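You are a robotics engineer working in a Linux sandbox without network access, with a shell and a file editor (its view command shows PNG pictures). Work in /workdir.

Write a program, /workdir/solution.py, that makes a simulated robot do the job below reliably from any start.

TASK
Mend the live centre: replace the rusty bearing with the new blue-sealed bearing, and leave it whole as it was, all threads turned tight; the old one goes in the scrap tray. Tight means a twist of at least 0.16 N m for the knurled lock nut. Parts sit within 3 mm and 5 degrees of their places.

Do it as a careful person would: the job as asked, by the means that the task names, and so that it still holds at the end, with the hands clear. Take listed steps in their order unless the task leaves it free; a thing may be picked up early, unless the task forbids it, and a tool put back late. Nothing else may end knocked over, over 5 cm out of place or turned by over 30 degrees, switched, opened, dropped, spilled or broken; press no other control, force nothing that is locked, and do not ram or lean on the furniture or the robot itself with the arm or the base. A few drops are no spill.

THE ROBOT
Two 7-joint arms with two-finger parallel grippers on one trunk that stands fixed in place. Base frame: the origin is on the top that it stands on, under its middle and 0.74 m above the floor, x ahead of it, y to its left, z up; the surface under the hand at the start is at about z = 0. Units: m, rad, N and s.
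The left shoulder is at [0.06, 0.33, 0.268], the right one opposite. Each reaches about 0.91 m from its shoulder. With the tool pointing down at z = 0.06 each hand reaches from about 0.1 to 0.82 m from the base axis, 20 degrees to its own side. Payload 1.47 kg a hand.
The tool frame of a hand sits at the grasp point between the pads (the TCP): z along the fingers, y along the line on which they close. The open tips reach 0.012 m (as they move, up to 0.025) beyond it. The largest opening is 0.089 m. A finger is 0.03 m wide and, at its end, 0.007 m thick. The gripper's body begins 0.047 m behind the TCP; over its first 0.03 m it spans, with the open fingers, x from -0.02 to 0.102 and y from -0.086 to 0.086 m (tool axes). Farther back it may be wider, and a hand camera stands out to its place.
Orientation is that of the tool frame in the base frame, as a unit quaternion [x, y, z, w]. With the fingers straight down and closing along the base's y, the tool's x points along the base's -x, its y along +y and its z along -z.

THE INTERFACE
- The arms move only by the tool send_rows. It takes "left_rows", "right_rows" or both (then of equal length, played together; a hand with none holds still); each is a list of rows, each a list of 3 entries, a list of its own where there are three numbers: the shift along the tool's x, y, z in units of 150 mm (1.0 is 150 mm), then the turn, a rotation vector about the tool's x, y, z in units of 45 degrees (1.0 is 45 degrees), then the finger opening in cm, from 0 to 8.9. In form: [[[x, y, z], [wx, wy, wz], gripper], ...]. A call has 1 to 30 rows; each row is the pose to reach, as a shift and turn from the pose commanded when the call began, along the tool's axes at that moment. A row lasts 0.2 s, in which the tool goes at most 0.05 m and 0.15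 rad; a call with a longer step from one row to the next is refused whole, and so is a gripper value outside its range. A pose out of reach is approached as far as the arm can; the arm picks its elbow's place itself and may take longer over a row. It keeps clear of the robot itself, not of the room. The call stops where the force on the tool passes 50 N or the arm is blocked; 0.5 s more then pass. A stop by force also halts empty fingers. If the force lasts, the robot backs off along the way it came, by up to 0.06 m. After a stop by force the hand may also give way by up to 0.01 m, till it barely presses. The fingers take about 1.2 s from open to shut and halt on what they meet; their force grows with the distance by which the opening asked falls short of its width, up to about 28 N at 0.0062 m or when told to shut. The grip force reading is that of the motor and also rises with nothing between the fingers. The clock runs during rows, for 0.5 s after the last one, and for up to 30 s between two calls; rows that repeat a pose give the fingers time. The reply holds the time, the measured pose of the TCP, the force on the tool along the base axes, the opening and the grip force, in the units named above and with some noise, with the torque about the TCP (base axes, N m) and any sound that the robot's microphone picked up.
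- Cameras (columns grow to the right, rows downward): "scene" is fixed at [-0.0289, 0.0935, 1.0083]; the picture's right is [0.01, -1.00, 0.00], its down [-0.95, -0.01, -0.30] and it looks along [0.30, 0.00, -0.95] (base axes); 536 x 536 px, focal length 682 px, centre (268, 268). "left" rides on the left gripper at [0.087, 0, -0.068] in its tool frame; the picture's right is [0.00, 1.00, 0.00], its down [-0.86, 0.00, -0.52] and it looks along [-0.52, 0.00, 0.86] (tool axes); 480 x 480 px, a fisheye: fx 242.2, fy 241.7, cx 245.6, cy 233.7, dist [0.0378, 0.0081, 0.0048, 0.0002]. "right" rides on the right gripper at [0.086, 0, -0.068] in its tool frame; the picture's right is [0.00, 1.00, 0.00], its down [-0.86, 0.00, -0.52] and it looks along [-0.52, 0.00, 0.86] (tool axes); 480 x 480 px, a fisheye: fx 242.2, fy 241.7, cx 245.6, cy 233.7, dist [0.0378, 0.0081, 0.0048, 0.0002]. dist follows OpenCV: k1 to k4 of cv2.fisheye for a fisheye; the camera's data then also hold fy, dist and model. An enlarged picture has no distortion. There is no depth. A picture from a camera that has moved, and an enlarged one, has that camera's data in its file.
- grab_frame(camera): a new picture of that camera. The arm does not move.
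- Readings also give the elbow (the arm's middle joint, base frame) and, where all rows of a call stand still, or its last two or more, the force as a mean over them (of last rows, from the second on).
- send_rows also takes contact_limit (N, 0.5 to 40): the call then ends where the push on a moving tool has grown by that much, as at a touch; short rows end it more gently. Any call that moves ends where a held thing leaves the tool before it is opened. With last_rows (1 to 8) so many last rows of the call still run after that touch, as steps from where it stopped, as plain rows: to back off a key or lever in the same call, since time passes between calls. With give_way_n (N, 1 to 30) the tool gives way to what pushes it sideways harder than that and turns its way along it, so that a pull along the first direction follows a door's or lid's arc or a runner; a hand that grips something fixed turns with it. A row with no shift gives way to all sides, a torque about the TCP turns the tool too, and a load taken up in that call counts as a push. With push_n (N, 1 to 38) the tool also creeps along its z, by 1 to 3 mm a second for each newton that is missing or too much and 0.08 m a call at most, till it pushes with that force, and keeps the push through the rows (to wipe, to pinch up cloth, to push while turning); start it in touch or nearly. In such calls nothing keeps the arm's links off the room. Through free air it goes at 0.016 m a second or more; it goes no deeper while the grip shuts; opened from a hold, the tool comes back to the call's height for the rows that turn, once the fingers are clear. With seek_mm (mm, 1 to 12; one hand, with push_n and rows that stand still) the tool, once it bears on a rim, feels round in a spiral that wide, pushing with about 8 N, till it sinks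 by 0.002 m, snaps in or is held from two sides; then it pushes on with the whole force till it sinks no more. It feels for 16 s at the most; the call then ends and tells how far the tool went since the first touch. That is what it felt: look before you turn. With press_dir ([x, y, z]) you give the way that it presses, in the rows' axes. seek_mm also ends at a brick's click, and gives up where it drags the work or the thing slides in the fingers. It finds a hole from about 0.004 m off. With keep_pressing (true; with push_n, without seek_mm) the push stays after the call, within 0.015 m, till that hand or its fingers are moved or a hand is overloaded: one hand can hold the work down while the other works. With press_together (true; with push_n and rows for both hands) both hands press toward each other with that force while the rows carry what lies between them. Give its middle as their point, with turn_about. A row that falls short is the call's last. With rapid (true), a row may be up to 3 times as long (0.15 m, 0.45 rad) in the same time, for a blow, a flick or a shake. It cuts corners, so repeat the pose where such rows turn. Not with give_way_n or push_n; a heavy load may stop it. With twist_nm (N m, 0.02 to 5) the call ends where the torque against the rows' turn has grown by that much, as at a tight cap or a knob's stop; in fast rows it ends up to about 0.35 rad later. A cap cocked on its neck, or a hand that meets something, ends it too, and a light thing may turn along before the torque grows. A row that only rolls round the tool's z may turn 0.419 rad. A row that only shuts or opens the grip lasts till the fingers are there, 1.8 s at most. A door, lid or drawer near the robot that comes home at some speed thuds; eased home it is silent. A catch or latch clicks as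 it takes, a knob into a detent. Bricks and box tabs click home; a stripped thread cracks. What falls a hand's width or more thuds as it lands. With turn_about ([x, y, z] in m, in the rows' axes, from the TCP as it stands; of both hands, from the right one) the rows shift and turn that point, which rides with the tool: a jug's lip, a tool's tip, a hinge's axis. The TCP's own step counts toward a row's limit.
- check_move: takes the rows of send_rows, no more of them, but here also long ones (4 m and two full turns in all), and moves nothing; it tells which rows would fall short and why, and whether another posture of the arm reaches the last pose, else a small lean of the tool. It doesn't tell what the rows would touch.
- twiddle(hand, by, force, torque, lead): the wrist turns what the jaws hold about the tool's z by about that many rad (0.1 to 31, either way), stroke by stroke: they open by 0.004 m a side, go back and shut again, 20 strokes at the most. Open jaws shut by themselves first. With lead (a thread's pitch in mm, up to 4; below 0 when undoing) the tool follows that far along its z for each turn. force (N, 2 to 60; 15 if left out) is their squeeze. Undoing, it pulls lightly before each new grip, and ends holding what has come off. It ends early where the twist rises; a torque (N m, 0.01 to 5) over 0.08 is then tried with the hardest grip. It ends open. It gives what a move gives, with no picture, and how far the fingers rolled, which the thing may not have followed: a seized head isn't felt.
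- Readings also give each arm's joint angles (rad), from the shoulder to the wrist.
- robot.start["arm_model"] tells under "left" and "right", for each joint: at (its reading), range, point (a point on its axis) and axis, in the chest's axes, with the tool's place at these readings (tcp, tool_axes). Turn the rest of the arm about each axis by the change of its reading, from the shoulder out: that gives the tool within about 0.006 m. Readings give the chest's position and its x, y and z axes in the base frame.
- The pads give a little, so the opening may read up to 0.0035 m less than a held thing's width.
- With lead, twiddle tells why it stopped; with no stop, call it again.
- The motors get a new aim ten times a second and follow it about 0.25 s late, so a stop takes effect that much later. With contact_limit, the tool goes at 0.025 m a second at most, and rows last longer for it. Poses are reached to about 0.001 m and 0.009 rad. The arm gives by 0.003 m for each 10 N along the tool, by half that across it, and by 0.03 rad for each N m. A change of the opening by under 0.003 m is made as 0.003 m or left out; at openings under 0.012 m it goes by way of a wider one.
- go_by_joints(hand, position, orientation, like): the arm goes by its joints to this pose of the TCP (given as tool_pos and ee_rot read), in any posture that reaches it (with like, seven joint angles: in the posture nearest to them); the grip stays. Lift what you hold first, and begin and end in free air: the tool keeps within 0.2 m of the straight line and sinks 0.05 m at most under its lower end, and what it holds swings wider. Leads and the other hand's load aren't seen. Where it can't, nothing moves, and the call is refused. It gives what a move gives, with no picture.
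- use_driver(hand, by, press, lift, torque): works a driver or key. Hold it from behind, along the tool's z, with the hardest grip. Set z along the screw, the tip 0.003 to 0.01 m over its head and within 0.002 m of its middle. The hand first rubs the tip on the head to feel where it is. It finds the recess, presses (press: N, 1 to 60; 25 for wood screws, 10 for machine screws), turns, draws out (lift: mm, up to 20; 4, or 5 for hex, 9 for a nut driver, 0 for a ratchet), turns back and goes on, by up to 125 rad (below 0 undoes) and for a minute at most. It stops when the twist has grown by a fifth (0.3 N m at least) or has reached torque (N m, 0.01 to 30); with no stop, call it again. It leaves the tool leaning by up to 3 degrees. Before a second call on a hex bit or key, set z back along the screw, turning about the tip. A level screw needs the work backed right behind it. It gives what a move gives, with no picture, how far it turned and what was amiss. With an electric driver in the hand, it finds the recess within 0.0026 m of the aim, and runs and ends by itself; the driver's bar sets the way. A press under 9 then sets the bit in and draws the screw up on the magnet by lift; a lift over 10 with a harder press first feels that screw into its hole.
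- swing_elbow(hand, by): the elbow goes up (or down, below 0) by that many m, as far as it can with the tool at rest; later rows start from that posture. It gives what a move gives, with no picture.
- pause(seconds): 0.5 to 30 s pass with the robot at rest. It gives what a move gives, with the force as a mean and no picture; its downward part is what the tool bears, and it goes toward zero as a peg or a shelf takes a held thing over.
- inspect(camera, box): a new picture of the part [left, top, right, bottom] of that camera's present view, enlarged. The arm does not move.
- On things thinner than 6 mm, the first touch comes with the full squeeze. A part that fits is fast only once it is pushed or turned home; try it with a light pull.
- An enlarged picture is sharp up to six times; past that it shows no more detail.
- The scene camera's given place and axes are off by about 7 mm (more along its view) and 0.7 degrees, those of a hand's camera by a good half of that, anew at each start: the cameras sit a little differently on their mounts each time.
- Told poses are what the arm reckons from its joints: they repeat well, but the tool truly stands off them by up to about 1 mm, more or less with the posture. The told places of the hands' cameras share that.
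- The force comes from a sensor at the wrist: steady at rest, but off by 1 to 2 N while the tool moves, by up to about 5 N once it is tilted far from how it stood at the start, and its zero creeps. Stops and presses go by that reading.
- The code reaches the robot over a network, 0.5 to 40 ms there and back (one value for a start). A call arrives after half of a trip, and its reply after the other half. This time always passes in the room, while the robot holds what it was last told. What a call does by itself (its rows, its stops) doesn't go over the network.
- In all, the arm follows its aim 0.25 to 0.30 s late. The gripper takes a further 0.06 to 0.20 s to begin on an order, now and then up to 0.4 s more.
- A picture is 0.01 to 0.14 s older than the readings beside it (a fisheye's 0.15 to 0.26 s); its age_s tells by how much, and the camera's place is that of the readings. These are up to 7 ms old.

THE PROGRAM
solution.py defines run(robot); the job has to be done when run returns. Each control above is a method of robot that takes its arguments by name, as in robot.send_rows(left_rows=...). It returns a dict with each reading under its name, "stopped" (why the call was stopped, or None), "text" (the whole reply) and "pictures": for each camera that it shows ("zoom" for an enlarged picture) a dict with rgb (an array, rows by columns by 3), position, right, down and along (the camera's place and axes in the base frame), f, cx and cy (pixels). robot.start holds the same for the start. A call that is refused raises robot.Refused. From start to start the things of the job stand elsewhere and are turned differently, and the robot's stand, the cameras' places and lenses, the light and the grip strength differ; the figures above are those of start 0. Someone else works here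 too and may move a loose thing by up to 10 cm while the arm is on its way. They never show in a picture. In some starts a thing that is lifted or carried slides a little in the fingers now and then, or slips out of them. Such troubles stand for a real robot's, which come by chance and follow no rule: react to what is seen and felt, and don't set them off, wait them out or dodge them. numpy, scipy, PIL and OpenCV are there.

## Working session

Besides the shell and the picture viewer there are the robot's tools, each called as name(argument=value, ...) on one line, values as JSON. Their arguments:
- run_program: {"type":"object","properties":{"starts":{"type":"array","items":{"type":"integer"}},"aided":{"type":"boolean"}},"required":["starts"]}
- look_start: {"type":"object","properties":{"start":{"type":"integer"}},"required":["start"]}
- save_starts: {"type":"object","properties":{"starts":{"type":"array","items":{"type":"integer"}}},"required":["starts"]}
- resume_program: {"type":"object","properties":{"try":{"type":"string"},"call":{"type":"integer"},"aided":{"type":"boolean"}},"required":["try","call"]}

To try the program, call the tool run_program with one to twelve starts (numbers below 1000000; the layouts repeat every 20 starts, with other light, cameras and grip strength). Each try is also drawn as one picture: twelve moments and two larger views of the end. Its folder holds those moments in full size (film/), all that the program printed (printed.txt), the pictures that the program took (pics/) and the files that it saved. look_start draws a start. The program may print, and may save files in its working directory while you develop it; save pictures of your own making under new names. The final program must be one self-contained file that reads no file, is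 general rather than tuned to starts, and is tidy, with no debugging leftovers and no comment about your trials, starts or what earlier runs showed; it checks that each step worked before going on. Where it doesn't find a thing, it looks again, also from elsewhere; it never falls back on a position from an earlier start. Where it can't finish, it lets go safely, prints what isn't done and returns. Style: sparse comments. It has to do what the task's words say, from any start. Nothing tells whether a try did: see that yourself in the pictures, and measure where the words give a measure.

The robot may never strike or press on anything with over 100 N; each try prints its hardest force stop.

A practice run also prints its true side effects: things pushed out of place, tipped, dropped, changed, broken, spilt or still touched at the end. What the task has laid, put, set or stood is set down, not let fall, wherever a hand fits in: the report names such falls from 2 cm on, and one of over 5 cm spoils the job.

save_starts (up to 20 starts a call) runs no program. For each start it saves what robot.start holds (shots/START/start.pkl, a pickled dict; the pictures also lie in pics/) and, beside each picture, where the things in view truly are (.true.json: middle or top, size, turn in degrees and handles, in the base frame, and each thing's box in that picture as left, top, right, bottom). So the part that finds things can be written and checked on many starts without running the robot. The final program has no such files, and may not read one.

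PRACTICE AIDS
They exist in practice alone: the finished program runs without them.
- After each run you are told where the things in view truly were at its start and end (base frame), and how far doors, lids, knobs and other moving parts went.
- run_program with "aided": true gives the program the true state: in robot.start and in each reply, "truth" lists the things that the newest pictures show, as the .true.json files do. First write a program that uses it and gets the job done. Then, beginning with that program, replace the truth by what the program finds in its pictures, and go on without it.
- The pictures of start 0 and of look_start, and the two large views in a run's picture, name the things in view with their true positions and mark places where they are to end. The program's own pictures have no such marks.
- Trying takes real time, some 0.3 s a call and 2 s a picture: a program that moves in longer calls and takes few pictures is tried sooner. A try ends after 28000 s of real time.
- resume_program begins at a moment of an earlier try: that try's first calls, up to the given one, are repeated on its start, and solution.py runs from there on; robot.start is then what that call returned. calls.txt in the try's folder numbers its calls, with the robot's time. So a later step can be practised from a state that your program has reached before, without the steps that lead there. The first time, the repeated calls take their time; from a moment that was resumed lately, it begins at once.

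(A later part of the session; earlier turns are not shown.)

```bash
cd /workdir; cat dev/p1.py dev/p2.py
```

```text
"""Mend the live centre: strip the spindle, swap the rusty bearing for the blue one and build it up again."""
import time
from contextlib import suppress
from dataclasses import dataclass, replace

import cv2
import numpy as np
from scipy.ndimage import distance_transform_edt, map_coordinates, maximum_filter
from scipy.optimize import least_squares
from scipy.spatial.transform import Rotation

UP = np.array([0.0, 0.0, 1.0])
FLAT = np.array([1.0, 1.0, 0.0])
DOWN = np.diag([-1.0, 1.0, -1.0])


def unit(v):
    return v / (np.linalg.norm(v, axis=-1, keepdims=True) + 1e-12)


def dot(a, b):
    return (a * b).sum(-1)


def turn(vector):
    return Rotation.from_rotvec(np.reshape(vector, (-1, 3))).as_matrix().reshape(*np.shape(vector), 3)


def rz(angle):
    return turn(np.multiply.outer(angle, UP))


def ry(angle):
    return turn(np.multiply.outer(angle, [0.0, 1.0, 0.0]))


def ring(radius, z=0.0, count=12, span=np.pi):
    angles = (np.arange(count) + 0.5) / count * 2 * span - span
    return np.stack([radius * np.cos(angles), radius * np.sin(angles), np.full(count, z)], 1)


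def lattice(*axes):
    return np.stack(np.meshgrid(*axes, indexing='ij'), -1)


# ---------------------------------------------------------------- seeing

# A colour is a measure of red, blue, lightness and local contrast, taken against the green bench, and the span over
# which it sets in.
COLOURS = {
    'bench': (lambda r, b, v, c: -np.hypot(r, b) + np.minimum(v + 1.5, 0), -0.15, -0.09),
    'open': (lambda r, b, v, c: cv2.erode(-np.hypot(r, b) + np.minimum(v + 1.5, 0), np.ones((5, 5))), -0.16, -0.12),
    'blue': (lambda r, b, v, c: b - r, 0.1, 0.28),
    'not-blue': (lambda r, b, v, c: r - b, -0.4, -0.2),
    'red': (lambda r, b, v, c: r + np.minimum(b, 0), 0.35, 0.55),
    'not-red': (lambda r, b, v, c: -r, -0.65, -0.45),
    'brass': (lambda r, b, v, c: -b, 0.2, 0.45),
    'glare': (lambda r, b, v, c: v, 0.35, 0.5),
    'rust': (lambda r, b, v, c: -np.hypot(r - 0.44, b), -0.24, -0.15),
    'grey': (lambda r, b, v, c: r + b, 0.08, 0.22),
    'steel': (lambda r, b, v, c: -np.hypot(r - 0.22, b - 0.14) + np.minimum(v + 0.6, 0), -0.2, -0.13),
    'dark': (lambda r, b, v, c: -v, 0.5, 0.85),
    'black': (lambda r, b, v, c: -v - 4 * np.maximum(np.maximum(abs(r - b), r) - 0.28, 0), 0.5, 0.8),
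    'line': (lambda r, b, v, c: -c, 0.04, 0.16),
}


class View:
    """A picture, with its camera's place corrected by a shift and a turn in the axes of the tool that carries it."""

    def __init__(self, picture, tool=(np.full(3, 9.0), np.eye(3)), mount=np.zeros(6), bench=None):
        logs = np.log(cv2.GaussianBlur(picture['rgb'].astype(np.float32), (0, 0), 0.7) + 8)
        tint = np.dstack([logs[..., 0] - logs[..., 1], logs[..., 2] - logs[..., 1], logs[..., 1]])
        if bench is None:
            green = (tint[..., 0] < -0.08) & (tint[..., 0] + tint[..., 1] < -0.2) & (tint[..., 1] < -0.03)
            green &= tint[..., 2] > 3.5
            bench = np.median(tint[green], 0) if green.sum() > 300 else np.array([-0.17, -0.17, 4.9])
        self.picture, self.tool, self.bench = picture, tool, bench
        self.tint = [*np.moveaxis(tint - bench, -1, 0), tint[..., 2] - cv2.GaussianBlur(tint[..., 2], (0, 0), 4)]
        self.layers = {}
        self.remount(mount)

    def remount(self, mount):
        told = np.array([self.picture[k] for k in ('right', 'down', 'along')]).T
        self.eye = np.array(self.picture['position']) + self.tool[1] @ mount[:3]
        self.axes = turn(self.tool[1] @ mount[3:]) @ told

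    def project(self, points):
        x, y, z = np.moveaxis((points - self.eye) @ self.axes, -1, 0)
        lens = self.picture
        if lens.get('model') == 'fisheye':
            off = np.hypot(x, y) + 1e-12
            angle = np.minimum(np.arctan2(off, z), 1.6)
            scale = angle * np.polyval([*lens['dist'][::-1], 1], angle ** 2) / off
        else:
            scale = 1 / np.maximum(z, 1e-4)
        return np.stack([lens['cx'] + lens['f'] * scale * x, lens['cy'] + lens.get('fy', lens['f']) * scale * y], -1)

    def behind_hand(self, points):
        eye, local = (self.eye - self.tool[0]) @ self.tool[1], (points - self.tool[0]) @ self.tool[1]
        crossing = eye + (local - eye) * (eye[0] - 0.015) / (eye[0] - local[..., :1] + 1e-9)
        return (local[..., 0] < 0.015) & (abs(crossing[..., 1]) < 0.08) & (abs(crossing[..., 2] + 0.04) < 0.066)

    def measure(self, colour, points):
        if colour not in self.layers:
            self.layers[colour] = COLOURS[colour][0](*self.tint)
        column, row = np.moveaxis(self.project(points) - 0.5, -1, 0)
        return map_coordinates(self.layers[colour], [row, column], order=1, cval=np.nan)

    def shows(self, colours, points):
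        """How surely, from 0 to 1, the points appear in one of the colours."""
        sure = 0.0
        for colour in colours.split():
            _, low, high = COLOURS[colour]
            sure = np.fmax(sure, (self.measure(colour, points) - low) / (high - low))
        return np.minimum(sure, 1)


def scan(view, thing, bases, frames):
    """For each pose, how well the thing's probes and the ground round it show their colours.

    A probe is a set of points, or several such sets that may stand in for each other.
    """
    bases, frames = thing.facing(bases, frames, view.eye)
    score = 1.0 * ~view.behind_hand(bases + thing.height * frames[:, :, 2])
    toppled = frames[:, 2, 2] < -0.25
    for probes, poses in ((thing.probes, ~toppled), (thing.toppled or thing.probes, toppled)):
        for colour, points in probes:
            keep = poses & (score > 0.15)
            placed = bases[keep, None, None] + points @ frames[keep, None].swapaxes(2, 3)
            score[keep] *= view.shows(colour, placed).max(1).mean(1)
    keep = score > 0.15
    score[keep] *= view.shows(thing.ground, thing.outskirts(bases[keep], frames[keep], view)).mean(1)
    return score * keep


def fit(model, start, spread, reaches):
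    """Moves a model's edges onto those in its views. Returns its parameters and the share of edges that match."""
    x, share = np.array(start, float), 0.0
    for reach in reaches:
        steps = np.linspace(-reach, reach, 41)
        marks = []
        for view, points, outward, along, colour, seen in model(x):
            across = unit(np.cross(unit(points - view.eye), along))
            across *= np.sign(dot(across, outward))[:, None]
            values = view.measure(colour, points[:, None] + steps[:, None] * across[:, None])
            falls = np.nan_to_num(values[:, :-4] - values[:, 4:])
            pick = np.argmax(falls * np.exp(-0.5 * (steps[2:-2] / reach) ** 2), 1)
            strength = falls[np.arange(len(pick)), pick] / (COLOURS[colour][2] - COLOURS[colour][1])
            rays = unit(points + steps[2:-2][pick, None] * across - view.eye) @ view.axes
            marks.append((rays, seen * np.clip(4 * strength - 0.2, 0, 1), seen & np.isfinite(values[:, 20])))

        def misses(x):
            return np.concatenate([dot(points - view.eye, unit(np.cross(rays @ view.axes.T, along)))
                                   for (view, points, _, along, _, _), (rays, _, _) in zip(model(x), marks)])

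        weights = np.concatenate([mark[1] for mark in marks])
        scale = reach / 6
        x = least_squares(lambda x: np.concatenate([misses(x) * weights / scale, (x - start) / spread]), x,
                          loss='cauchy', x_scale=spread, max_nfev=12).x
        share = (weights * (abs(misses(x)) < reach / 2)).sum() / max(sum(mark[2].sum() for mark in marks), 1)
    return x, share


# ---------------------------------------------------------------- the things of the job

SPINDLE_TOP = 0.0885
PITCH = 0.00175
COMPASS = np.arange(16) * np.pi / 8
YAWS = rz(COMPASS)


def distance(points, solid):
    """Distance to a box or cylinder given as (middle, axes, half sizes, radius about its z)."""
    middle, frame, half, radius = solid
    out = abs((points - middle) @ frame) - half
    across = np.linalg.norm(np.maximum(out[..., :2], 0), axis=-1) + np.minimum(out[..., :2].max(-1), 0) - radius
    outside = np.hypot(np.maximum(across, 0), np.maximum(out[..., 2], 0))
    return outside + np.minimum(np.maximum(across, out[..., 2]), 0)


def clearance(things, points):
    return np.min([np.ones(points.shape[:-1]), *[thing.gap(points) for thing in things]], 0)


def rod(start, end, radius):
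    start, end = np.array(start, float), np.array(end, float)
    frame = Rotation.align_vectors([unit(end - start)], [UP])[0].as_matrix()
    return (start + end) / 2, frame, np.array([0, 0, np.linalg.norm(end - start) / 2]), radius


@dataclass(eq=False)
class Box:
    """A slab, or a tray if its floor lies below its height."""
    name: str
    half: np.ndarray
    height: float
    floor: float
    colour: str
    probes: list
    ground: str = 'bench'
    base: np.ndarray = None
    frame: np.ndarray = None
    squat = toppled = False

    @property
    def size(self):
        return np.linalg.norm(self.half)

    def solid(self):
        return self.base + self.height / 2 * UP, self.frame, np.array([*self.half, self.height / 2]), 0.0

    def gap(self, points):
        hollow = self.base, self.frame, np.array([*self.half - 0.004, 1]) * (self.floor < self.height), 0.0
        return np.maximum(distance(points, self.solid()), -distance(points, hollow))

    def covers(self, points):
        return (abs((points - self.base) @ self.frame)[..., :2] < self.half).all(-1)

    def attitudes(self, fallen):
        return np.zeros((18, 3)), rz(np.arange(18) * np.pi / 18)

    def facing(self, bases, frames, eye):
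        return bases, frames

    def outskirts(self, bases, frames, view):
        rim = ring(1, count=20)
        rim = rim / abs(rim).max(1, keepdims=True) * [*self.half + 0.016, 0]
        points = bases[:, None] + rim @ frames.transpose(0, 2, 1)
        return points + self.height * UP * (dot(points - bases[:, None], view.eye - points) < 0)[..., None]

    def edges(self, view, base, frame):
        side = np.repeat(frame @ rz(np.arange(4) * np.pi / 2), 16, 0)
        half = np.repeat([self.half, self.half[::-1]] * 2, 16, 0)
        outward, along = side[:, :, 0], side[:, :, 1]
        points = base + half[:, :1] * outward + half[:, 1:] * np.tile(np.linspace(-0.88, 0.88, 16), 4)[:, None] * along
        points += self.height * UP * (dot(view.eye - points, outward) < 0)[:, None]
        return [(view, points, outward, along, self.colour, np.ones(len(points), bool))]


@dataclass(eq=False)
class Part:
    """A round part. Its circles are (radius, height, colour, colour inside or outside, near or far arc or all)."""
    name: str
    radius: float
    height: float
    seat: float
    hold: float
    circles: list
    probes: list
    ground: str = 'bench blue red'
    sided: bool = False
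    toppled: list = None
    base: np.ndarray = None
    frame: np.ndarray = None

    @property
    def size(self):
        return np.hypot(self.radius, self.height / 2)

    @property
    def squat(self):
        return self.height < 2 * self.radius

    @property
    def tilt(self):
        return np.arccos(np.clip(self.frame[2, 2], -1, 1))

    @property
    def upright(self):
        return self.tilt < 0.14

    @property
    def shoulder(self):
        """The height at which fingertips astride the spindle come to rest on the part."""
        return min(self.height, 0.0767)

    def rest(self, tilt):
        """The height of the middle over the ground. A tall part tapers, so it can lie with its tip down."""
        ends = np.maximum(np.cos(tilt), -np.cos(tilt) * (1 if self.squat else 0.2))
        return self.radius * abs(np.sin(tilt)) + self.height / 2 * ends

    def solid(self):
        middle = self.base + self.height / 2 * self.frame[:, 2]
        return middle, self.frame, np.array([0, 0, self.height / 2]), self.radius

    def gap(self, points):
        return distance(points, self.solid())

    def attitudes(self, fallen):
        """Ways to stand, lean or lie over a spot: the places of the base and the axes."""
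        tilts, count = ((0.35, 0.7, 1.15, np.pi / 2), 16) if self.squat else ((1.15, np.pi / 2, 2.09), 32)
        yaws = rz(np.arange(count) * 2 * np.pi / count)
        frames = np.concatenate([yaws[:1], *[yaws @ ry(tilt) for tilt in tilts if fallen]])
        return self.rest(np.arccos(frames[:, 2, 2:])) * UP - self.height / 2 * frames[:, :, 2], frames

    def facing(self, bases, frames, eye):
        """The same poses with the part's x turned to the eye, and its top too if both ends look alike."""
        axes = frames[:, :, 2]
        flip = (dot(eye - bases, axes) < self.height / 2)[:, None] & self.squat
        bases, axes = bases + self.height * flip * axes, np.where(flip, -axes, axes)
        sides = unit(np.cross(axes, eye - bases))
        return bases, np.stack([np.cross(sides, axes), sides, axes], -1)

    def outskirts(self, bases, frames, view):
        sight = view.eye - bases - self.height / 2 * frames[:, :, 2]
        margin = 0.0015 + 3 * np.linalg.norm(sight, axis=1)[:, None, None] / view.picture['f']
        rim = ring(1, count=16)
        ends = -np.sign(np.outer(dot(sight, frames[:, :, 2]), rim[:, 0]))[..., None]
        outline = (self.radius + margin) * rim + (self.height / 2 + ends * (self.height / 2 + margin)) * UP
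        return bases[:, None] + outline @ frames.transpose(0, 2, 1)

    def edges(self, view, base, frame):
        radial = ring(1, count=48) @ frame.T
        found = []
        for radius, height, colour, side, arc in self.circles:
            points = base + radius * radial + height * frame[:, 2]
            seen = arc * dot(radial, unit(view.eye - points)) > (0.08 if arc else -1)
            found.append((view, points, side * radial, np.cross(frame[:, 2], radial), colour, seen))
        return found


def bearing(name, radius, height, seat, hold, colour, inner, outer):
    circles = [(outer, height - 0.0003, colour, 1, 0), (inner, height - 0.0003, colour, -1, 0)]
    probes = [(colour, ring((inner + outer) / 2, height)),
              ('not-' + colour, np.array([ring(inner - inset, height, 6) for inset in (0.0013, 0.003)])),
              ('not-' + colour, np.array([ring(radius - inset, height) for inset in (0, 0.0012)]))]
    return Part(name, radius, height, seat, hold, circles, probes)


def sleeve(name, radius, height, seat, hold, colour, bore, shine='', shade='', more=()):
    circles = [(radius, height - 0.0005, colour, 1, -1), (radius, 0.0005, colour, 1, 1),
               (bore, height - 0.0005, colour, -1, 1), (bore, 0.0005, colour, -1, -1), *more]
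    wall = max((radius + bore) / 2, radius - 0.003)
    probes = [(f'{colour} {shine}', ring(wall, height - 0.001)), (f'{colour} {shade}', ring(wall, 0.002, 8, 2.0))]
    return Part(name, radius, height, seat, hold, circles, probes)


def make_things():
    slab = lattice([-0.053, -0.035, -0.012, 0.012, 0.035, 0.053], [-0.035, -0.018, 0.0, 0.018, 0.035], [0.014])
    slab = slab.reshape(-1, 3)
    slab = slab[(np.hypot(slab[:, 0], slab[:, 1]) > 0.033) & (abs(slab[:, 0] * slab[:, 1]) < 0.0015)]
    plate = Box('plate', np.array([0.06, 0.0415]), 0.014, 0.014, 'blue', [('blue', slab)])
    tub = lattice([-0.058, -0.03, 0, 0.03, 0.058], [-0.043, -0.022, 0, 0.022, 0.043], [0.027]).reshape(-1, 3)
    tray = Box('scrap tray', np.array([0.065, 0.05]), 0.028, 0.004, 'red', [('red', tub)])
    cone = Part('cone head', 0.026, 0.089, 0.032, 0.05,
                [(0.026, 0.054, 'grey', 1, 1), (0.026, 0.036, 'dark', -1, 1), (0.026, 0.031, 'dark', 1, 1),
                 (0.006, 0.089, 'grey', 1, -1)],
                [('steel glare', ring(0.004, 0.086, 8)), ('line', ring(0.026, 0.0335, 10, 0.9)),
                 ('steel bench', np.vstack([ring(0.012, 0.078, 6), ring(0.021, 0.062, 6)]))])
    # Tip down, the taper mirrors the bench and the barrel shines instead.
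    cone.toppled = [('steel glare', np.vstack([ring(0.026, z, 3, 0.9) for z in (0.003, 0.02, 0.042, 0.051)])),
                    cone.probes[1], (cone.ground, lattice([0], [-0.03, 0.03], [0.005, 0.025, 0.05]).reshape(-1, 3))]
    nut = sleeve('lock nut', 0.0148, 0.013, 0.077, 0.0275, 'black', 0.006,
                 more=[(0.0146, 0.013, 'grey', 1, 1), (0.0065, 0.013, 'grey', -1, -1)])
    nut.probes = [('black steel', ring(0.0115, 0.013)),
                  ('dark', np.vstack([ring(0.0145, 0.005, 6, 0.9), ring(-0.003, 0.013, 3, 1.0)]))]
    cone.sided = nut.sided = True
    red = bearing('red bearing', 0.0175, 0.011, 0.066, 0.0259, 'red', 0.01, 0.0153)
    spacer = sleeve('spacer', 0.015, 0.018, 0.048, 0.029, 'brass', 0.0103, shine='glare', shade='dark')
    rusty = sleeve('rusty bearing', 0.021, 0.012, 0.036, 0.0253, 'rust', 0.01, shade='dark')
    blue = bearing('blue bearing', 0.021, 0.012, 0.036, 0.0253, 'blue', 0.0125, 0.0183)
    spindle = Part('spindle', 0.016, SPINDLE_TOP, 0.0, 0.0, [], [])
    return plate, tray, spindle, cone, nut, red, spacer, rusty, blue


def vote(views, votes, thing, bases, frames):
    return np.sort([scan(view, thing, bases, frames) for view in views], 0)[-votes:].mean(0)


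def polish(views, votes, part, others, base, frame):
    """Lets a part that may be propped up on something drift in place and tilt to where it scores best."""
    noise = np.random.default_rng(0).normal(size=(2, 1500, 3)) * (np.arange(1500) > 0)[:, None]
    for spread in (0.008, 0.006, 0.004, 0.002, 0.001):
        frames = turn(spread / part.size * noise[0]) @ frame
        middles = base + part.height / 2 * frame[:, 2] + spread * noise[1]
        bases = middles - part.height / 2 * frames[:, :, 2]
        score = vote(views, votes, part, bases, frames) * (clearance(others, middles) > 0.004)
        base, frame = bases[np.argmax(score)], frames[np.argmax(score)]
    (base,), (frame,) = part.facing(base[None], frame[None], base + 9 * UP)
    return score.max(), base, frame


def search(views, thing, others, middle, reach, step, votes=1, fallen=False):
    """Scans round a place for a thing. Returns up to four finds (score, base, axes), by the best views' votes."""
    step *= 3 if isinstance(thing, Box) else 1
    across = np.arange(-reach, reach, step)
    spots = lattice(middle[0] + across, middle[1] + across, [0.0])[:, :, 0]
    tinted = [view.shows(thing.probes[0][0], spots + thing.height / 2 * UP) > 0.5 for view in views]
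    spots = spots[maximum_filter(np.any(tinted, 0), int(1.4 * thing.size / step))]
    for other in others:
        if isinstance(other, Box) and isinstance(thing, Part):
            spots[other.covers(spots), 2] = other.floor
    shifts, frames = thing.attitudes(fallen)
    leaning = abs(frames[:, 2, 2] - 0.5) < 0.49
    vacant = clearance(others, spots + 0.01 * UP) > 0.003
    propped = clearance(others, spots + (thing.size + 0.001) * UP) < thing.size
    spot, attitude = np.nonzero(vacant[:, None] & (propped[:, None] | ~leaning))
    batches = zip(*[np.array_split(index, len(spot) // 20000 + 1) for index in (spot, attitude)])
    score = np.concatenate([vote(views, votes, thing, spots[at] + shifts[how], frames[how]) - 0.04 * leaning[how]
                            for at, how in batches])
    finds = []
    while len(finds) < 4 and score.max(initial=0) > 0.2:
        best = np.argmax(score)
        near = (np.linalg.norm(spots - spots[spot[best]], axis=1) < 0.03)[spot]
        alike = near & (attitude == attitude[best]) & (score > score[best] - 0.03)
        finds.append((score[best], spots[spot[alike]].mean(0) + shifts[attitude[best]], frames[attitude[best]]))
        score[near] = 0
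    return finds


def locate(views, thing, others, middle, frame):
    """The score, base and axes of a thing that close views show near a supposed pose."""
    finds = [(0.0, middle - thing.height / 2 * frame[:, 2], frame)]
    if len(views) > 1:
        votes = np.clip(len(views) - 1, 2, 4)
        finds = search(views, thing, others, middle, max(thing.size, 0.02), 0.0015, votes, True)[:1] + finds
        if thing.squat and finds[0][0] < 0.7:
            best = max([polish(views, votes, thing, others, *find[1:]) for find in finds], key=lambda find: find[0])
            if best[0] > max(finds[0][0] + 0.2, 0.62):
                return best
    return finds[0]
```

```bash
cd /workdir; cat dev/p3.py
```

```text
# ---------------------------------------------------------------- the arms

UPPER, FORE, WRIST = np.array([[0.0525, 0, 0.293], [-0.0775, 0, 0.3425], [-0.076, 0, 0.2468]])
TIP = 0.025
WIDEST = 0.089


def way_back(rots):
    """Where the hand backs off to for each metre of height: straight up, or slanting if it is pitched."""
    return UP - rots[..., 2] * FLAT


class Trouble(Exception):
    """The job cannot go on."""


class Mishap(Exception):
    """A step went wrong and may be tried again."""


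class Bump(Exception):
    """The hand was stopped on a way that seemed free."""


class Link:
    """Passes calls on to the robot, keeps its newest readings and ends a job that runs on and on."""

    def __init__(self, robot):
        self.robot, self.readings, self.calls_left = robot, dict(robot.start), 1500

    def __call__(self, control, **arguments):
        self.calls_left -= 1
        if self.calls_left == 0:
            raise Trouble('too many attempts')
        reply = getattr(self.robot, control)(**arguments)
        self.readings.update(reply)
        return reply


class Arm:
    def __init__(self, link, name):
        self.link, self.name = link, name
        self.sign = -1 if name == 'left' else 1
        model = link.readings['arm_model'][name]
        self.shoulder = np.add(link.readings['chest position'], model['point'][0])
        self.limits = np.array(model['range']).T
        self.pos, self.rot = self.pose()
        self.opening = min(float(self.read('grip_width')), WIDEST)
        self.mount = np.zeros(6)
        self.held = self.grip = None

    def read(self, name):
        return np.array(self.link.readings[f'{self.name}_{name}'])

    def pose(self):
        return self.read('tool_pos'), Rotation.from_quat(self.read('ee_rot')).as_matrix()

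    def posture(self, pos, rot):
        """The joint angles that reach the poses with the elbow upright, or NaN."""
        upper, fore = np.linalg.norm(UPPER), np.linalg.norm(FORE)
        crank, kink = np.arctan2(UPPER[0], UPPER[2]), np.arctan2(FORE[0], FORE[2])
        along = rot[..., 2]
        ahead = unit(np.cross(np.cross(UP, pos - self.shoulder), along))
        for _ in range(8):
            wrist = pos - WRIST[2] * along - WRIST[0] * ahead - self.shoulder
            cosine = (dot(wrist, wrist) - upper ** 2 - fore ** 2) / (2 * upper * fore)
            bend = np.arccos(np.clip(cosine, -1, 1))
            heading = np.arctan2(wrist[..., 1], wrist[..., 0])
            lean = np.arccos(unit(wrist)[..., 2]) - crank - np.arctan2(fore * np.sin(bend), upper + fore * cosine)
            forearm = rz(heading) @ ry(lean + bend + crank - kink)
            side = unit(np.cross(forearm[..., 2], along))
            before, ahead = ahead, np.cross(side, along)
        x, y, z = np.moveaxis((along[..., None, :] @ forearm)[..., 0, :], -1, 0)
        roll = np.arctan2(-dot(side, rot[..., 0]), -dot(ahead, rot[..., 0]))
        joints = np.stack([self.sign * heading, lean, 0 * lean, bend + crank - kink, self.sign * np.arctan2(y, x),
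                           np.arccos(np.clip(z, -1, 1)), self.sign * roll], -1)
        return np.where(((cosine < 0.97) & (dot(before, ahead) > 0.999))[..., None], joints, np.nan)

    def effort(self, joints):
        slack = np.minimum(joints - self.limits[0], self.limits[1] - joints)
        cost = (np.maximum(1.5 - 10 * slack, 0) ** 2).sum(-1) + 200 * (slack.min(-1) < 0.02)
        return np.nan_to_num(cost, nan=1e4)

    def chain(self, joints):
        """The places of elbow, wrist and tool, and the tool's axes."""
        q = np.moveaxis(np.nan_to_num(joints), -1, 0)
        upper = rz(self.sign * q[0]) @ ry(q[1]) @ rz(self.sign * q[2])
        fore = upper @ ry(q[3])
        last = fore @ rz(self.sign * q[4]) @ ry(q[5])
        elbow = self.shoulder + upper @ UPPER
        wrist = elbow + fore @ FORE
        return elbow, wrist, wrist + last @ WRIST, last @ rz(self.sign * q[6] + np.pi)

    def spheres(self, joints, opening):
        """Middles and radii of balls that cover the hand's load, the fingertips, the rest of the hand and the arm."""
        elbow, wrist, pos, rot = self.chain(joints)
        half = opening / 2
        load = (*self.grip[0] + 0.7 * self.held.radius * self.grip[1], self.held.radius) if self.held else (0, 0, 0, 0)
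        hand = [load, *[(x, s * (half + 0.004), 0.017, 0.007) for x in (-0.009, 0.009) for s in (-1, 1)],
                *[(0, s * y, z, r) for s in (-1, 1) for y, z, r in
                  ((half + 0.008, -0.008, 0.016), (half + 0.02, -0.045, 0.022), (0.035, -0.08, 0.034))],
                (0.055, 0, -0.09, 0.022), (0.1, 0, -0.083, 0.028), (-0.04, 0, -0.092, 0.024),
                (0, 0, -0.14, 0.042), (0, 0, -0.2, 0.045), (0, 0, -0.26, 0.045)]
        hand = np.array(hand)
        middles = pos[..., None, :] + hand[:, :3] @ np.swapaxes(rot, -1, -2)
        links = np.stack([wrist + share * (elbow - wrist) for share in (0, 0.33, 0.67, 1)], -2)
        return np.concatenate([middles, links], -2), np.concatenate([hand[:, 3], [0.06, 0.06, 0.07, 0.08]])

    def gap(self, points):
        """How far the points are from where the robot stops the other arm. The upper arm bulges inward."""
        joints = self.read('joint angles')
        elbow, wrist, pos, _ = self.chain(joints)
        inward = rz(self.sign * joints[0]) @ [0, 0.06 * self.sign, 0]
        links = (self.shoulder + inward, elbow + inward, 0.082), (elbow, wrist, 0.11), (wrist, pos, 0.125)
        return np.min([distance(points, rod(start, end, 0.0)) - radius for start, end, radius in links], 0)

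    def rows(self, poses):
        return [[(self.rot.T @ (pos - self.pos) / 0.15).tolist(),
                 (Rotation.from_matrix(self.rot.T @ rot).as_rotvec() / (np.pi / 4)).tolist(), float(100 * opening)]
                for pos, rot, opening in poses]

    def is_at(self, pos, rot, slack=1):
        at, axes = self.pose()
        return max(np.linalg.norm(at - pos) / 0.005, Rotation.from_matrix(rot.T @ axes).magnitude() / 0.04) < slack

    def excess(self, part, axis):
        """How much wider the fingers stand than a part is whose axis lies so in the hand."""
        return self.read('grip_width') - (part.height if abs(axis[1]) > 0.7 else 2 * part.radius)

    def check_hold(self):
        if self.held and not self.opening and self.excess(self.held, self.grip[1]) < -0.005:
            part, self.held = self.held, None
            part.base = self.pos
            raise Mishap(f'the {part.name} has slipped out')

    def follow(self, poses, **options):
        """Plays poses (place, axes, opening) and keeps track of the commanded one. Returns whether all were reached."""
        reply = self.link('send_rows', **{f'{self.name}_rows': self.rows(poses)}, **options)
        pos, rot, self.opening = poses[-1]
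        arrived = not reply['stopped'] and self.is_at(pos, rot)
        at, axes = self.pose()
        if arrived and 'push_n' not in options:
            self.pos, self.rot = pos, rot
        elif 'measured' in (reply['stopped'] or '') or np.linalg.norm((at - pos)[:2]) > 0.0015:
            self.pos, self.rot = at, axes
        else:
            self.pos = pos + UP * (at - pos)
            self.rot = rz(Rotation.from_matrix(axes @ rot.T).as_rotvec()[2]) @ rot
        self.check_hold()
        return arrived

    def line(self, pos, rot=None, step=0.03, **options):
        rot = self.rot if rot is None else rot
        way = Rotation.from_matrix(rot @ self.rot.T).as_rotvec()
        count = int(max(np.linalg.norm(pos - self.pos) / step, np.linalg.norm(way) / 0.14)) + 1
        poses = [(self.pos + share * (pos - self.pos), turn(share * way) @ self.rot, self.opening)
                 for share in np.arange(1, count + 1) / count]
        return all(self.follow(poses[k:k + 30], **options) for k in range(0, count, 30))

    def still(self, count=2, opening=None, **options):
        return self.follow([(self.pos, self.rot, self.opening if opening is None else opening)] * count, **options)

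    def can_play(self, poses):
        reply = self.link('check_move', **{f'{self.name}_rows': self.rows(poses)})
        return 'every row is in reach' in reply['text']

    def got_near(self, pos, rot):
        if 'force' in (self.link.readings['stopped'] or ''):
            raise Bump
        return self.is_at(pos, rot, 4)

    def swing(self, pos, rot):
        """Goes by the joints, or else by rows along the way that they would take. Returns whether it got near."""
        joints = self.posture(pos, rot)
        try:
            self.link('go_by_joints', hand=self.name, position=pos.tolist(),
                      orientation=Rotation.from_matrix(rot).as_quat().tolist(), like=joints.tolist())
        except self.link.robot.Refused:
            places, rots = self.chain(np.linspace(self.read('joint angles'), joints, 7)[1:-1])[2:]
            return all(self.line(*stop) or self.got_near(*stop) for stop in [*zip(places, rots), (pos, rot)])
        self.pos, self.rot = (pos, rot) if self.is_at(pos, rot) else self.pose()
        self.check_hold()
        return self.got_near(pos, rot)

    def look(self):
        time.sleep(0.25)
        return View(self.link('grab_frame', camera=self.name)['pictures'][self.name], self.pose(), self.mount)

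    def zoom(self, view, middle, radius):
        """An enlarged picture of a ball that lies in the present view."""
        half = np.clip(view.picture['f'] * radius / np.linalg.norm(middle - view.eye), 30, 170)
        size = view.picture['rgb'].shape[0]
        column, row = np.clip(view.project(middle), half, size - half - 1)
        box = [int(edge) for edge in (column - half, row - half, column + half, row + half)]
        picture = self.link('inspect', camera=self.name, box=box)['pictures']['zoom']
        return View(picture, view.tool, self.mount, view.bench)


# ---------------------------------------------------------------- the room

class Room:
    """The space over the bench. A cell is free if the bench was seen through it, or if nothing could hold it up."""
    CELL, TALLEST = 0.01, 0.28

    def __init__(self, middle, arms):
        across = np.arange(-0.6, 0.6, self.CELL)
        self.cells = lattice(middle[0] + across, middle[1] + across, np.arange(0.005, self.TALLEST + 0.02, self.CELL))
        self.free = self.cells[..., 2] > self.TALLEST
        for foot in (np.zeros(3), *[arm.shoulder for arm in arms]):
            self.free |= np.linalg.norm((self.cells - foot)[..., :2], axis=-1) < 0.16
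        self.field = None
        self.floor = lattice(middle[0] + 2 * across, middle[1] + 2 * across, [0.0])[:, :, 0]
        self.bench = np.zeros(self.floor.shape[:2], np.uint8)
        self.walls = []
        self.visited = np.array([[arm.shoulder, *arm.chain(arm.read('joint angles'))[:3]] for arm in arms])
        self.solids = [rod([0, 0, 0], [0, 0, 0.04], 0.05), rod([0, 0, 0.04], [-0.2, 0, 0.8], 0.022),
                       (np.array([-0.022, 0, 0.09]), np.eye(3), np.array([0.098, 0.025, 0.015]), 0.0)]
        for arm in arms:
            self.solids += [rod(arm.shoulder * [1, 1, 0], arm.shoulder, 0.05),
                            rod(arm.shoulder - 0.07 * UP, arm.shoulder + 0.05 * UP, 0.07)]

    def add_view(self, view):
        self.bench |= view.shows('bench', self.floor) > 0.5
        if view.picture.get('model') == 'fisheye':
            hidden = self.cells[~self.free]
            self.free[~self.free] = (view.shows('open', hidden) > 0.5) & ~view.behind_hand(hidden)
            self.field = None

    def account_for(self, solid):
        self.free |= distance(self.cells[:, :, :1], solid) < 0.02
        self.field = None

    def raise_walls(self, plate):
        """Where the bench is last seen on either side, a wall may stand; so may one well behind the plate."""
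        seen = self.floor[cv2.morphologyEx(self.bench, cv2.MORPH_OPEN, np.ones((3, 3), np.uint8)) > 0]
        side, back = plate.frame[:, 0], plate.frame[:, 1] * np.sign(plate.frame[:, 1] @ (plate.base + [0.2, 0, 0]))
        walls = [(way, (seen @ way).max(initial=-9) - 0.05) for way in (side, -side)]
        walls.append((back, plate.base @ back + 0.45))
        self.walls = [(way, max(offset, (self.visited @ way).max() + 0.1)) for way, offset in walls]

    def gap(self, points):
        if self.field is None:
            free = self.free | (distance_transform_edt(np.logical_or.accumulate(self.free, axis=2)) > 6)
            self.field = self.CELL * (distance_transform_edt(free) - distance_transform_edt(~free) - 0.5)
        index = (points - self.cells[0, 0, 0]) / self.CELL
        gap = map_coordinates(self.field, np.moveaxis(index, -1, 0), order=1, mode='nearest')
        gap = gap + np.maximum(points[..., 2] - self.cells[0, 0, -1, 2], 0)
        return np.min([gap - 0.012, *[distance(points, solid) for solid in self.solids],
                       *[offset - points @ way for way, offset in self.walls]], 0)


class Pilot:
    """Moves an arm clear of the room, of the other arm and of the things on the bench."""

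    def __init__(self, arm, other, room, things):
        self.arm, self.other, self.room, self.things = arm, other, room, things
        self.bumps = 0

    def strain(self, joints, opening, spare=()):
        """A cost that is 0 with room to spare and 1 where a centimetre of margin is missing."""
        middles, radii = self.arm.spheres(joints, opening)
        things = [thing for thing in self.things if thing.base is not None and thing not in (self.arm.held, *spare)]
        gap = clearance([self.room, self.other, *things], middles)
        gap[..., 5:] = np.minimum(gap[..., 5:], middles[..., 5:, 2])
        return self.arm.effort(joints) + (np.maximum(1.2 + 100 * (radii - gap), 0) ** 2).sum(-1)

    def cost(self, places, rots, opening, spare=()):
        return self.strain(self.arm.posture(places, rots), opening, spare)

    def approach_cost(self, places, rots, lift, opening, spare=()):
        costs = [self.cost(places + share * lift * way_back(rots), rots, opening, spare) for share in (0, 0.3, 0.6, 1)]
        return costs[0] + np.max(costs[1:], 0)

    def turning_cost(self, places, rots, angle, opening, spare=()):
        joints = self.arm.posture(places, rz(np.linspace(0, angle, 7))[:, None] @ rots)
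        return self.strain(joints, opening, spare).max(0) + 1000 * (np.ptp(joints[..., 6], axis=0) > np.pi)

    def routes(self, pos, rot):
        """Ways to a pose as (cost, strain beyond that at its ends, stops). Low ones come first, unless there was a bump."""
        arm, routes = self.arm, []
        for height in (0, 0.17, 0.2, 0.25, 0.33, 0.42):
            stops = [(np.append(at[:2], height), axes) for at, axes in ((arm.pos, arm.rot), (pos, rot))
                     if at[2] < height - 0.01] + [(pos, rot)]
            joints = [arm.read('joint angles'), *[arm.posture(*stop) for stop in stops]]
            path = np.concatenate([np.linspace(*leg, 30) for leg in zip(joints, joints[1:])])
            strain = self.strain(path, arm.opening)
            climb = max(height, arm.pos[2], pos[2]) * (1 + 7 * bool(arm.held) - 20 * self.bumps)
            routes.append((strain.max() + strain.mean() + climb + 0.01 * len(stops),
                           strain.max() - strain[[0, -1]].max(), stops))
        return sorted(routes, key=lambda route: route[0])[:3]

    def travel(self, pos, rot, limit=100):
        arm = self.arm
        if arm.is_at(pos, rot):
            return arm.line(pos, rot)
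        routes = self.routes(pos, rot)
        routes = [stops for cost, squeeze, stops in routes if cost < routes[0][0] + 3 and squeeze < limit]
        try:
            if any(all(arm.swing(*stop) for stop in stops) and arm.is_at(pos, rot) for stops in routes):
                return True
        except Bump:
            self.bumps = 1
        if routes:
            self.back_out()
        return False

    def back_out(self):
        """Moves a little toward where the hand has more room, and more room to rise."""
        arm = self.arm
        places = arm.pos + np.vstack([ring(0.035), ring(0.02, 0.02)])
        cost = sum(self.cost(places + lift * UP, arm.rot, arm.opening) / share for lift, share in ((0, 1), (0.08, 2)))
        arm.line(places[np.argmin(cost)], step=0.005, contact_limit=6)

    def hover(self, places, rots, lift, opening, extra=0.0, spare=()):
        """Goes to where the hand can come straight down to the best of the given poses. Returns its index."""
        arm = self.arm
        behind = places + lift * way_back(rots)
        joints = np.nan_to_num(arm.posture(behind, rots))
        cost = self.approach_cost(places, rots, lift, opening, spare) + extra
        cost += 0.1 * abs(joints - arm.read('joint angles')).max(-1)
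        routed, tries = set(), 8
        while tries and cost.min() < 100:
            best = np.argmin(cost)
            alike = np.exp(-abs(joints - joints[best]).max(-1) / 0.5)
            if best not in routed and len(routed) < 25:
                routed.add(best)
                cost += np.fmin(self.routes(behind[best], rots[best])[0][1], 100) * alike
            elif self.travel(behind[best], rots[best]) and arm.can_play([(places[best], rots[best], arm.opening)]):
                return best
            else:
                cost += 4 * alike
                cost[best], tries = np.inf, tries - 1
        raise Mishap('the hand cannot get there')
```

```bash
cd /workdir; sed -n 1,330p dev/p4.py
```

```text
# ---------------------------------------------------------------- the job

HOVER = 0.112
STROKE = 2.5
QUARTER = np.pi / 2
TIGHT = 0.16
PITCHES = [0, -0.2, 0.2, -0.4, 0.4, -0.55, 0.55, -0.7, 0.7, -0.85, 0.85]
SHIFTS = [0, -0.006, 0.006, -0.011, 0.011]
HEADINGS = np.arange(6) * np.pi / 3


def axis_in_hand(part, rots):
    """The part's axis in the tool's axes. Unless it is sided, the end nearer to the hand counts as its top."""
    axes = part.frame[:, 2] @ rots
    return axes * np.where(part.sided | (axes @ [0.3, 0, -1] > 0), 1, -1)[..., None]


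def landing(part, axes):
    """The pitch at which the hand puts a part down, and the tilt at which that will rest: on foot, side or head."""
    skew, endwise = np.arctan2(axes[..., 0], -axes[..., 2]), abs(axes[..., 1]) > 0.7
    low, high, slack = (-0.45, 0.87, 0.72) if part.squat else (-0.7, 1.2, 0.2)
    lean = abs(skew - np.clip(skew, low, high))
    tilt = np.select([endwise, lean < slack, lean < QUARTER + 0.3], [QUARTER, 0, QUARTER], np.pi)
    return np.clip(skew - np.copysign(tilt, skew), low, high) * ~endwise, tilt


def tip_poses(foot, headings, pitches, shifts):
    """Tool poses that bring the fingertips down to a point, and how awkward each is."""
    heading, shift, pitch = lattice(headings, shifts, pitches).reshape(-1, 3).T
    rots = rz(heading) @ DOWN @ ry(pitch)
    slope = rots[:, 2, :1]
    foot = foot + shift[:, None] * rz(heading)[:, :, 0] + UP * (0.015 * abs(slope) - 0.016 * slope ** 2)
    return foot - TIP * rots[:, :, 2] + 0.016 * slope * rots[:, :, 0], rots, abs(slope[:, 0]) / 2 + 40 * abs(shift)


def pick_poses(part, pitches=(0,), shifts=(0,)):
    """Tool poses that take a part with the ends of the pads, and how awkward each is."""
    middle, axis = part.solid()[0], part.frame[:, 2]
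    headings, foot = COMPASS, middle + (part.hold - TIP - part.height / 2) * UP
    if np.sin(part.tilt) > 0.1:
        endwise = part.squat and abs(axis[2]) < 0.2
        headings = np.arctan2(axis[1], axis[0]) + QUARTER * np.arange(0, 4, 1 if endwise else 2)
        foot = middle - 0.65 * part.rest(part.tilt) * UP - (0 if part.squat else 0.008) * axis
    places, rots, awkward = tip_poses(foot, headings, pitches, shifts)
    axes = axis_in_hand(part, rots)
    return places, rots, awkward + part.tilt + np.arccos(np.clip(-axes[:, 2], -1, 1)) + landing(part, axes)[1]


def put_poses(grip, bases, frames):
    rots = frames @ DOWN @ ry(np.arctan2(grip[1][0], -grip[1][2]))
    return bases - rots @ grip[0], rots


class Job:
    def __init__(self, robot):
        self.link = Link(robot)
        self.arms = [Arm(self.link, name) for name in ('left', 'right')]
        self.things = make_things()
        self.plate, self.tray, self.spindle, self.cone, self.nut, self.red, self.spacer, self.rusty, self.blue = self.things
        self.stack = [self.spindle, self.rusty, self.spacer, self.red, self.nut, self.cone]
        self.arm = self.room = self.pilot = None
        self.zooms, self.blocked, self.shunned = [], [], []
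        self.centred, self.misses = False, 0

    def steps(self):
        yield 'find the live centre', self.survey
        for part in (self.cone, self.nut, self.red, self.spacer):
            yield f'take off the {part.name}', lambda part=part: self.persist(self.put_by, part)
        yield 'put the rusty bearing in the scrap tray', lambda: self.persist(self.scrap, self.rusty)
        for part in (self.blue, self.spacer, self.red, self.nut, self.cone):
            yield f'fit the {part.name}', lambda part=part: self.persist(self.fit_on, part)

    # Finding things

    def others(self, thing):
        return [other for other in (self.things if isinstance(thing, Part) else (self.plate, self.tray))
                if other.base is not None and other is not thing]

    def spot(self, thing, views, middle, reach, step=0.0025, least=0.48):
        finds = [find for view in views for find in search([view], thing, self.others(thing), middle, reach, step)]
        score, base, frame = max(finds, key=lambda find: find[0], default=(0, None, None))
        if score > least:
            thing.base, thing.frame = base, frame
        return score > least

    def glance(self):
        scene = View(self.link('grab_frame', camera='scene')['pictures']['scene'])
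        return [scene, *[arm.look() for arm in self.arms]]

    def survey(self):
        pictures = self.link.readings['pictures']
        views = [View(pictures['scene']), *[View(pictures[arm.name], arm.pose()) for arm in self.arms]]
        for roll in (0.9, 0.9, 0.9, None):
            if self.spot(self.plate, views, [0.25, 0], 0.8):
                break
            if roll is None:
                raise Trouble('the live centre is not to be seen')
            for arm in self.arms:
                arm.line(arm.pos + 0.03 * UP, rz(-roll * arm.sign * np.sign(arm.read('joint angles')[6])) @ arm.rot)
            views = self.glance()
        self.room = Room(self.plate.base, self.arms)
        self.take_in(views)
        self.choose_arm()
        self.calibrate()

    def take_in(self, views):
        for view in views:
            self.room.add_view(view)
        self.set_axis(self.plate.base)
        for thing in (self.tray, self.blue):
            self.spot(thing, views, self.plate.base, 0.5)
        for thing in (self.plate, self.tray, self.blue):
            if thing.base is not None:
                self.room.account_for(thing.solid())
        self.room.raise_walls(self.plate)

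    def choose_arm(self):
        """Takes the arm that reaches everything most easily and moves the other one out of its way."""
        places = [thing.base for thing in (self.plate, self.tray, self.blue) if thing.base is not None]

        def effort(arm):
            own, other = [np.linalg.norm((places - arm.shoulder * [1, side, 1])[:, :2], axis=1) for side in (1, -1)]
            awkward = (own - 0.42) ** 2 + 5 * np.maximum(abs(own - 0.45) - 0.21, 0) + 2 * np.maximum(0.25 - other, 0)
            return arm.effort(arm.posture(*pick_poses(self.rusty)[:2])).min() + awkward.sum()

        self.arm, idle = sorted(self.arms, key=effort)
        self.pilot = Pilot(self.arm, idle, self.room, self.things)
        pilot = Pilot(idle, self.arm, self.room, self.things)
        spots = np.concatenate([ring(radius, 0.48, 15, 1.85) for radius in (0.27, 0.33, 0.4)])
        spots, rots = np.repeat(idle.shoulder * FLAT + spots, len(YAWS), 0), np.tile(YAWS @ DOWN, (len(spots), 1, 1))
        joints = idle.posture(spots, rots)
        middles, radii = idle.spheres(joints, idle.opening)
        gap = np.min([distance(middles, rod(self.arm.shoulder + 0.2 * UP, place + 0.45 * UP, 0.0)) for place in places], 0)
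        nearness = (np.maximum(0.45 + radii - gap, 0) ** 2).sum(-1)
        pilot.hover(spots, rots, 0.0, idle.opening, 15 * nearness)

    def tour(self, middle, headings, radius, height):
        """Yields views of a place from those of the headings that the hand can get to."""
        places = middle * FLAT + rz(headings) @ [radius, 0, height]
        rots = rz(headings + np.pi) @ DOWN
        joints = self.arm.posture(places, rots)
        cost = self.pilot.strain(joints, self.arm.opening)
        order = [k for k in np.argsort(joints[:, 6]) if cost[k] < np.clip(np.sort(cost)[1] + 0.1, 2, 10)]
        gaps = abs(joints[order, 6] - self.arm.read('joint angles')[6])
        for k in order[::-1] if order and gaps[-1] < gaps[0] else order:
            if self.pilot.travel(places[k], rots[k], 25):
                view = self.arm.look()
                self.room.add_view(view)
                yield view

    def calibrate(self):
        """Finds the spindle's axis, and with it how the hand's camera sits on its mount."""
        arm, plate = self.arm, self.plate
        views = []
        for view in self.tour(plate.base, np.linspace(-1.75, 1.75, 5), 0.15, 0.34):
            views.append(view)
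            self.zooms.append(arm.zoom(view, plate.base + 0.04 * UP, 0.1))
        if not self.spot(plate, views, plate.base, 0.1):
            raise Trouble('the live centre is not to be seen from above')
        self.take_in(views)
        for view in self.tour(plate.base, np.arange(5) * np.pi * 0.4, 0.0, 0.17):
            self.zooms.append(arm.zoom(view, plate.base + 0.04 * UP, 0.095))
        if self.fit_mount(0.02, (0.012, 0.008, 0.005, 0.003, 0.0015, 0.0015)) < 0.4:
            raise Trouble('the live centre does not look as it should')
        for view in views:
            view.remount(arm.mount)
        self.take_in(views)

    def fit_mount(self, doubt, reaches):
        arm, plate = self.arm, self.plate

        def model(x):
            base = np.array([x[6], x[7], 0.0])
            for zoom in self.zooms:
                zoom.remount(x[:6])
            return [edge for zoom in self.zooms for edge in plate.edges(zoom, base, rz(x[8]) @ plate.frame)
                    + self.cone.edges(zoom, base + self.cone.seat * UP, np.eye(3))]

        spread = np.array([0.004] * 3 + [0.008] * 3 + [doubt, doubt, 0.2])
        x, share = fit(model, [*arm.mount, *plate.base[:2], 0], spread, reaches)
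        arm.mount, plate.frame = x[:6], rz(x[8]) @ plate.frame
        self.set_axis(np.array([x[6], x[7], 0.0]))
        return share

    def set_axis(self, base):
        self.plate.base = base
        for part in self.stack:
            part.base, part.frame = base + part.seat * UP, np.eye(3)

    def confirm(self, thing):
        """Looks whether a thing still stands upright in its place, and measures that in an enlarged picture."""
        view = self.arm.look()
        zoom = self.arm.zoom(view, thing.solid()[0], thing.size + 0.03)
        if not self.spot(thing, [view, zoom], thing.base, 0.025, 0.001, 0.7 if thing is self.tray else 0.4):
            return False
        x, share = fit(lambda x: thing.edges(zoom, thing.base + [x[0], x[1], 0], rz(x[2]) @ thing.frame), np.zeros(3),
                       np.array([0.01, 0.01, 0.2 if thing is self.tray else 1e-4]), (0.006, 0.003, 0.0015, 0.001))
        thing.base, thing.frame = thing.base + [x[0], x[1], 0], rz(x[2]) @ thing.frame
        return share > 0.35

    def hunt(self, thing):
        """Looks all round for a thing that may have moved or fallen, and closely at whatever may be it."""
        last, thing.base = self.plate.base if thing.base is None else thing.base, None
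        others, finds = self.others(thing), []
        middles = last, self.plate.base, *self.plate.base + ring(0.25, count=4)
        for middle, least in zip(middles, (0.4, 0.3, 0.3, 0.3, 0.25, 0.2)):
            pairs = [(view, self.arm.zoom(view, middle * FLAT, 0.16)) for view in self.tour(middle, HEADINGS, 0.1, 0.3)]
            for views, reach in zip(zip(*pairs), (0.55, 0.18)):
                finds += [(score, base + thing.height / 2 * frame[:, 2], frame)
                          for score, base, frame in search(views, thing, others, middle, reach, 0.004, 2, True)]
            finds.sort(key=lambda find: find[0])
            while finds and finds[-1][0] > least:
                _, centre, frame = finds.pop()
                if self.room.gap(centre[None] + 0.1 * UP) > 0 and self.examine(thing, centre, frame):
                    return
                others.append(replace(self.spindle, base=centre * FLAT, radius=0.008))
                finds = [find for find in finds if np.linalg.norm(find[1] - centre) > 0.015]
        raise Trouble(f'the {thing.name} is not to be found')

    def examine(self, thing, middle, frame):
        """Looks at a place from close by, in case of doubt twice. Returns whether the thing is there, and notes how."""
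        zooms = []
        for headings, radius, height in ((HEADINGS, 0.095, 0.22), (HEADINGS + 0.5, 0.175, 0.33)):
            zooms += [self.arm.zoom(view, middle, thing.size + 0.05)
                      for view in self.tour(middle, headings, radius - thing.size, height)]
            score, base, frame = locate(zooms, thing, self.others(thing), middle, frame)
            middle = base + thing.height / 2 * frame[:, 2]
            if len(zooms) > 3 and not 0.33 < score < 0.7:
                break
        if score > 0.47:
            thing.base, thing.frame = base, frame
        return score > 0.47

    # Handling parts

    def lower(self, pos, guarded=0.035, limit=5, step=0.003):
        """Goes down to a place, the last part of the way by feel. Returns how far above it the hand stopped."""
        arm = self.arm
        if arm.pos[2] < pos[2] + guarded or arm.line(pos + guarded * way_back(arm.rot)):
            arm.line(pos, step=step, contact_limit=limit)
        return arm.pose()[0][2] - pos[2]

    def rise(self, height):
        if height > self.arm.pos[2] + 0.002:
            self.arm.line(self.arm.pos + (height - self.arm.pos[2]) * way_back(self.arm.rot), step=0.015)

    def take(self, part, pos):
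        arm = self.arm
        self.blocked.append((pos, arm.rot))
        if self.lower(pos, 2 * part.size + 0.01) > 0.003:
            raise Mishap(f'the fingers met something on the way to the {part.name}')
        arm.still(opening=0.0)
        axis = axis_in_hand(part, arm.rot)
        if not -0.005 < arm.excess(part, axis) < 0.0013:
            raise Mishap(f'the fingers have not closed on the {part.name} as they should')
        self.blocked.pop()
        arm.held, self.centred = part, False
        arm.grip = (part.solid()[0] - arm.pos) @ arm.rot * [1, 0, 1] - part.height / 2 * axis, axis

    def centre(self, part):
        """Grips a standing part again after a quarter turn, which leaves it in the middle of the hand."""
        arm = self.arm
        first = arm.pose()[0]
        arm.opening = 2 * part.radius + 0.012
        arm.follow([(arm.pos, arm.rot, arm.opening), *self.roll(QUARTER)])
        arm.still(opening=0.0)
        second, rot = arm.pose()
        arm.grip, self.centred = (np.array([(first - second) @ rot[:, 0], 0, arm.grip[0][2]]), -UP), True

    def release(self):
        arm, part = self.arm, self.arm.held
        pos, rot = arm.pose()
        part.base, part.frame = pos + rot @ arm.grip[0], np.eye(3)
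        arm.held = None
        arm.still(opening=2 * part.radius + 0.014)
        self.rise(max(HOVER, part.base[2] + part.height) + part.hold)

    def pull_off(self, part):
        arm = self.arm
        arm.still(1, 2 * part.radius + 0.016)
        places, rots, _ = pick_poses(part)
        lift = max(HOVER - part.base[2], 0.02)
        best = self.pilot.hover(places, rots, max(lift, part.height - part.hold + 0.035), arm.opening, spare=self.stack)
        self.take(part, places[best])
        self.stack.remove(part)
        if not arm.line(places[best] + lift * UP, step=0.005):
            self.release()
            raise Mishap(f'the {part.name} does not come off')

    def hover_to_pick(self, part):
        """Returns where the hand has to go down to, and whether it has room for a quarter turn there."""
        places, rots, awkward = pick_poses(part, PITCHES, SHIFTS)
        turning = self.pilot.turning_cost(places, rots, QUARTER, 2 * part.radius + 0.012, [part]) + 100 * awkward
        sides = np.outer([-1, 1], part.radius + np.array([0.002, 0.006])).ravel()
        swept = places[:, None] + lattice([-0.012, 0.012], sides, [0.019]).reshape(-1, 3) @ rots.transpose(0, 2, 1)
        gap = clearance(self.others(part), swept).min(1)
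        slanted = rots[:, 2, 2] > -0.998
        extra = np.where(turning < 1, turning, 3 + 3 * awkward + 5 * slanted * part.upright)
        extra += np.maximum(4 - 700 * gap, 0) ** 2
        for place, rot in self.blocked:
            extra = extra + 15 * np.exp(-np.linalg.norm(places - place, axis=1) / 0.006 - abs(rots - rot).max((1, 2)) / 0.4)
        best = self.pilot.hover(places, rots, HOVER, self.arm.opening, extra, [part])
        return places[best], turning[best] < 1

    def rake(self, part):
        """Drags a part that the fingers cannot get round to a roomier place, with their tips on its top."""
        arm, pilot, middle = self.arm, self.pilot, part.solid()[0]
        arm.still(1, 0.0)
        shifts = ring(0.04, count=8)
        crowding = np.median(pilot.cost((middle * FLAT + shifts + TIP * UP)[:, None], YAWS @ DOWN, 0.05, [part]), 1)
        places, rots, awkward = tip_poses(middle + (part.rest(part.tilt) - 0.002) * UP, COMPASS, PITCHES, SHIFTS)
        costs = np.array([sum(pilot.approach_cost(places + share * shift, rots, 0.06, 0.0, [part]) for share in (0.5, 1))
                          for shift in shifts]) + 3 * np.sqrt(crowding - crowding.min())[:, None]
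        best = pilot.hover(places, rots, 0.06, 0.0, 3 * awkward + costs.min(0), [part])
        shift = shifts[np.argmin(costs[:, best])]
        self.lower(places[best] - 0.006 * way_back(arm.rot), 0.03)
        arm.line(arm.pos + shift, step=0.003, contact_limit=15, push_n=6, press_dir=(-UP @ arm.rot).tolist())
        arm.line(arm.pos + 0.06 * way_back(arm.rot), step=0.005, contact_limit=15)

    def pick_up(self, part):
        self.misses += 1
        if self.misses % 3 == 0:
            self.rake(part)
            self.hunt(part)
        self.arm.still(1, 2 * part.radius + 0.018)
        if part.base is None:
            self.hunt(part)
        elif part.upright:
```

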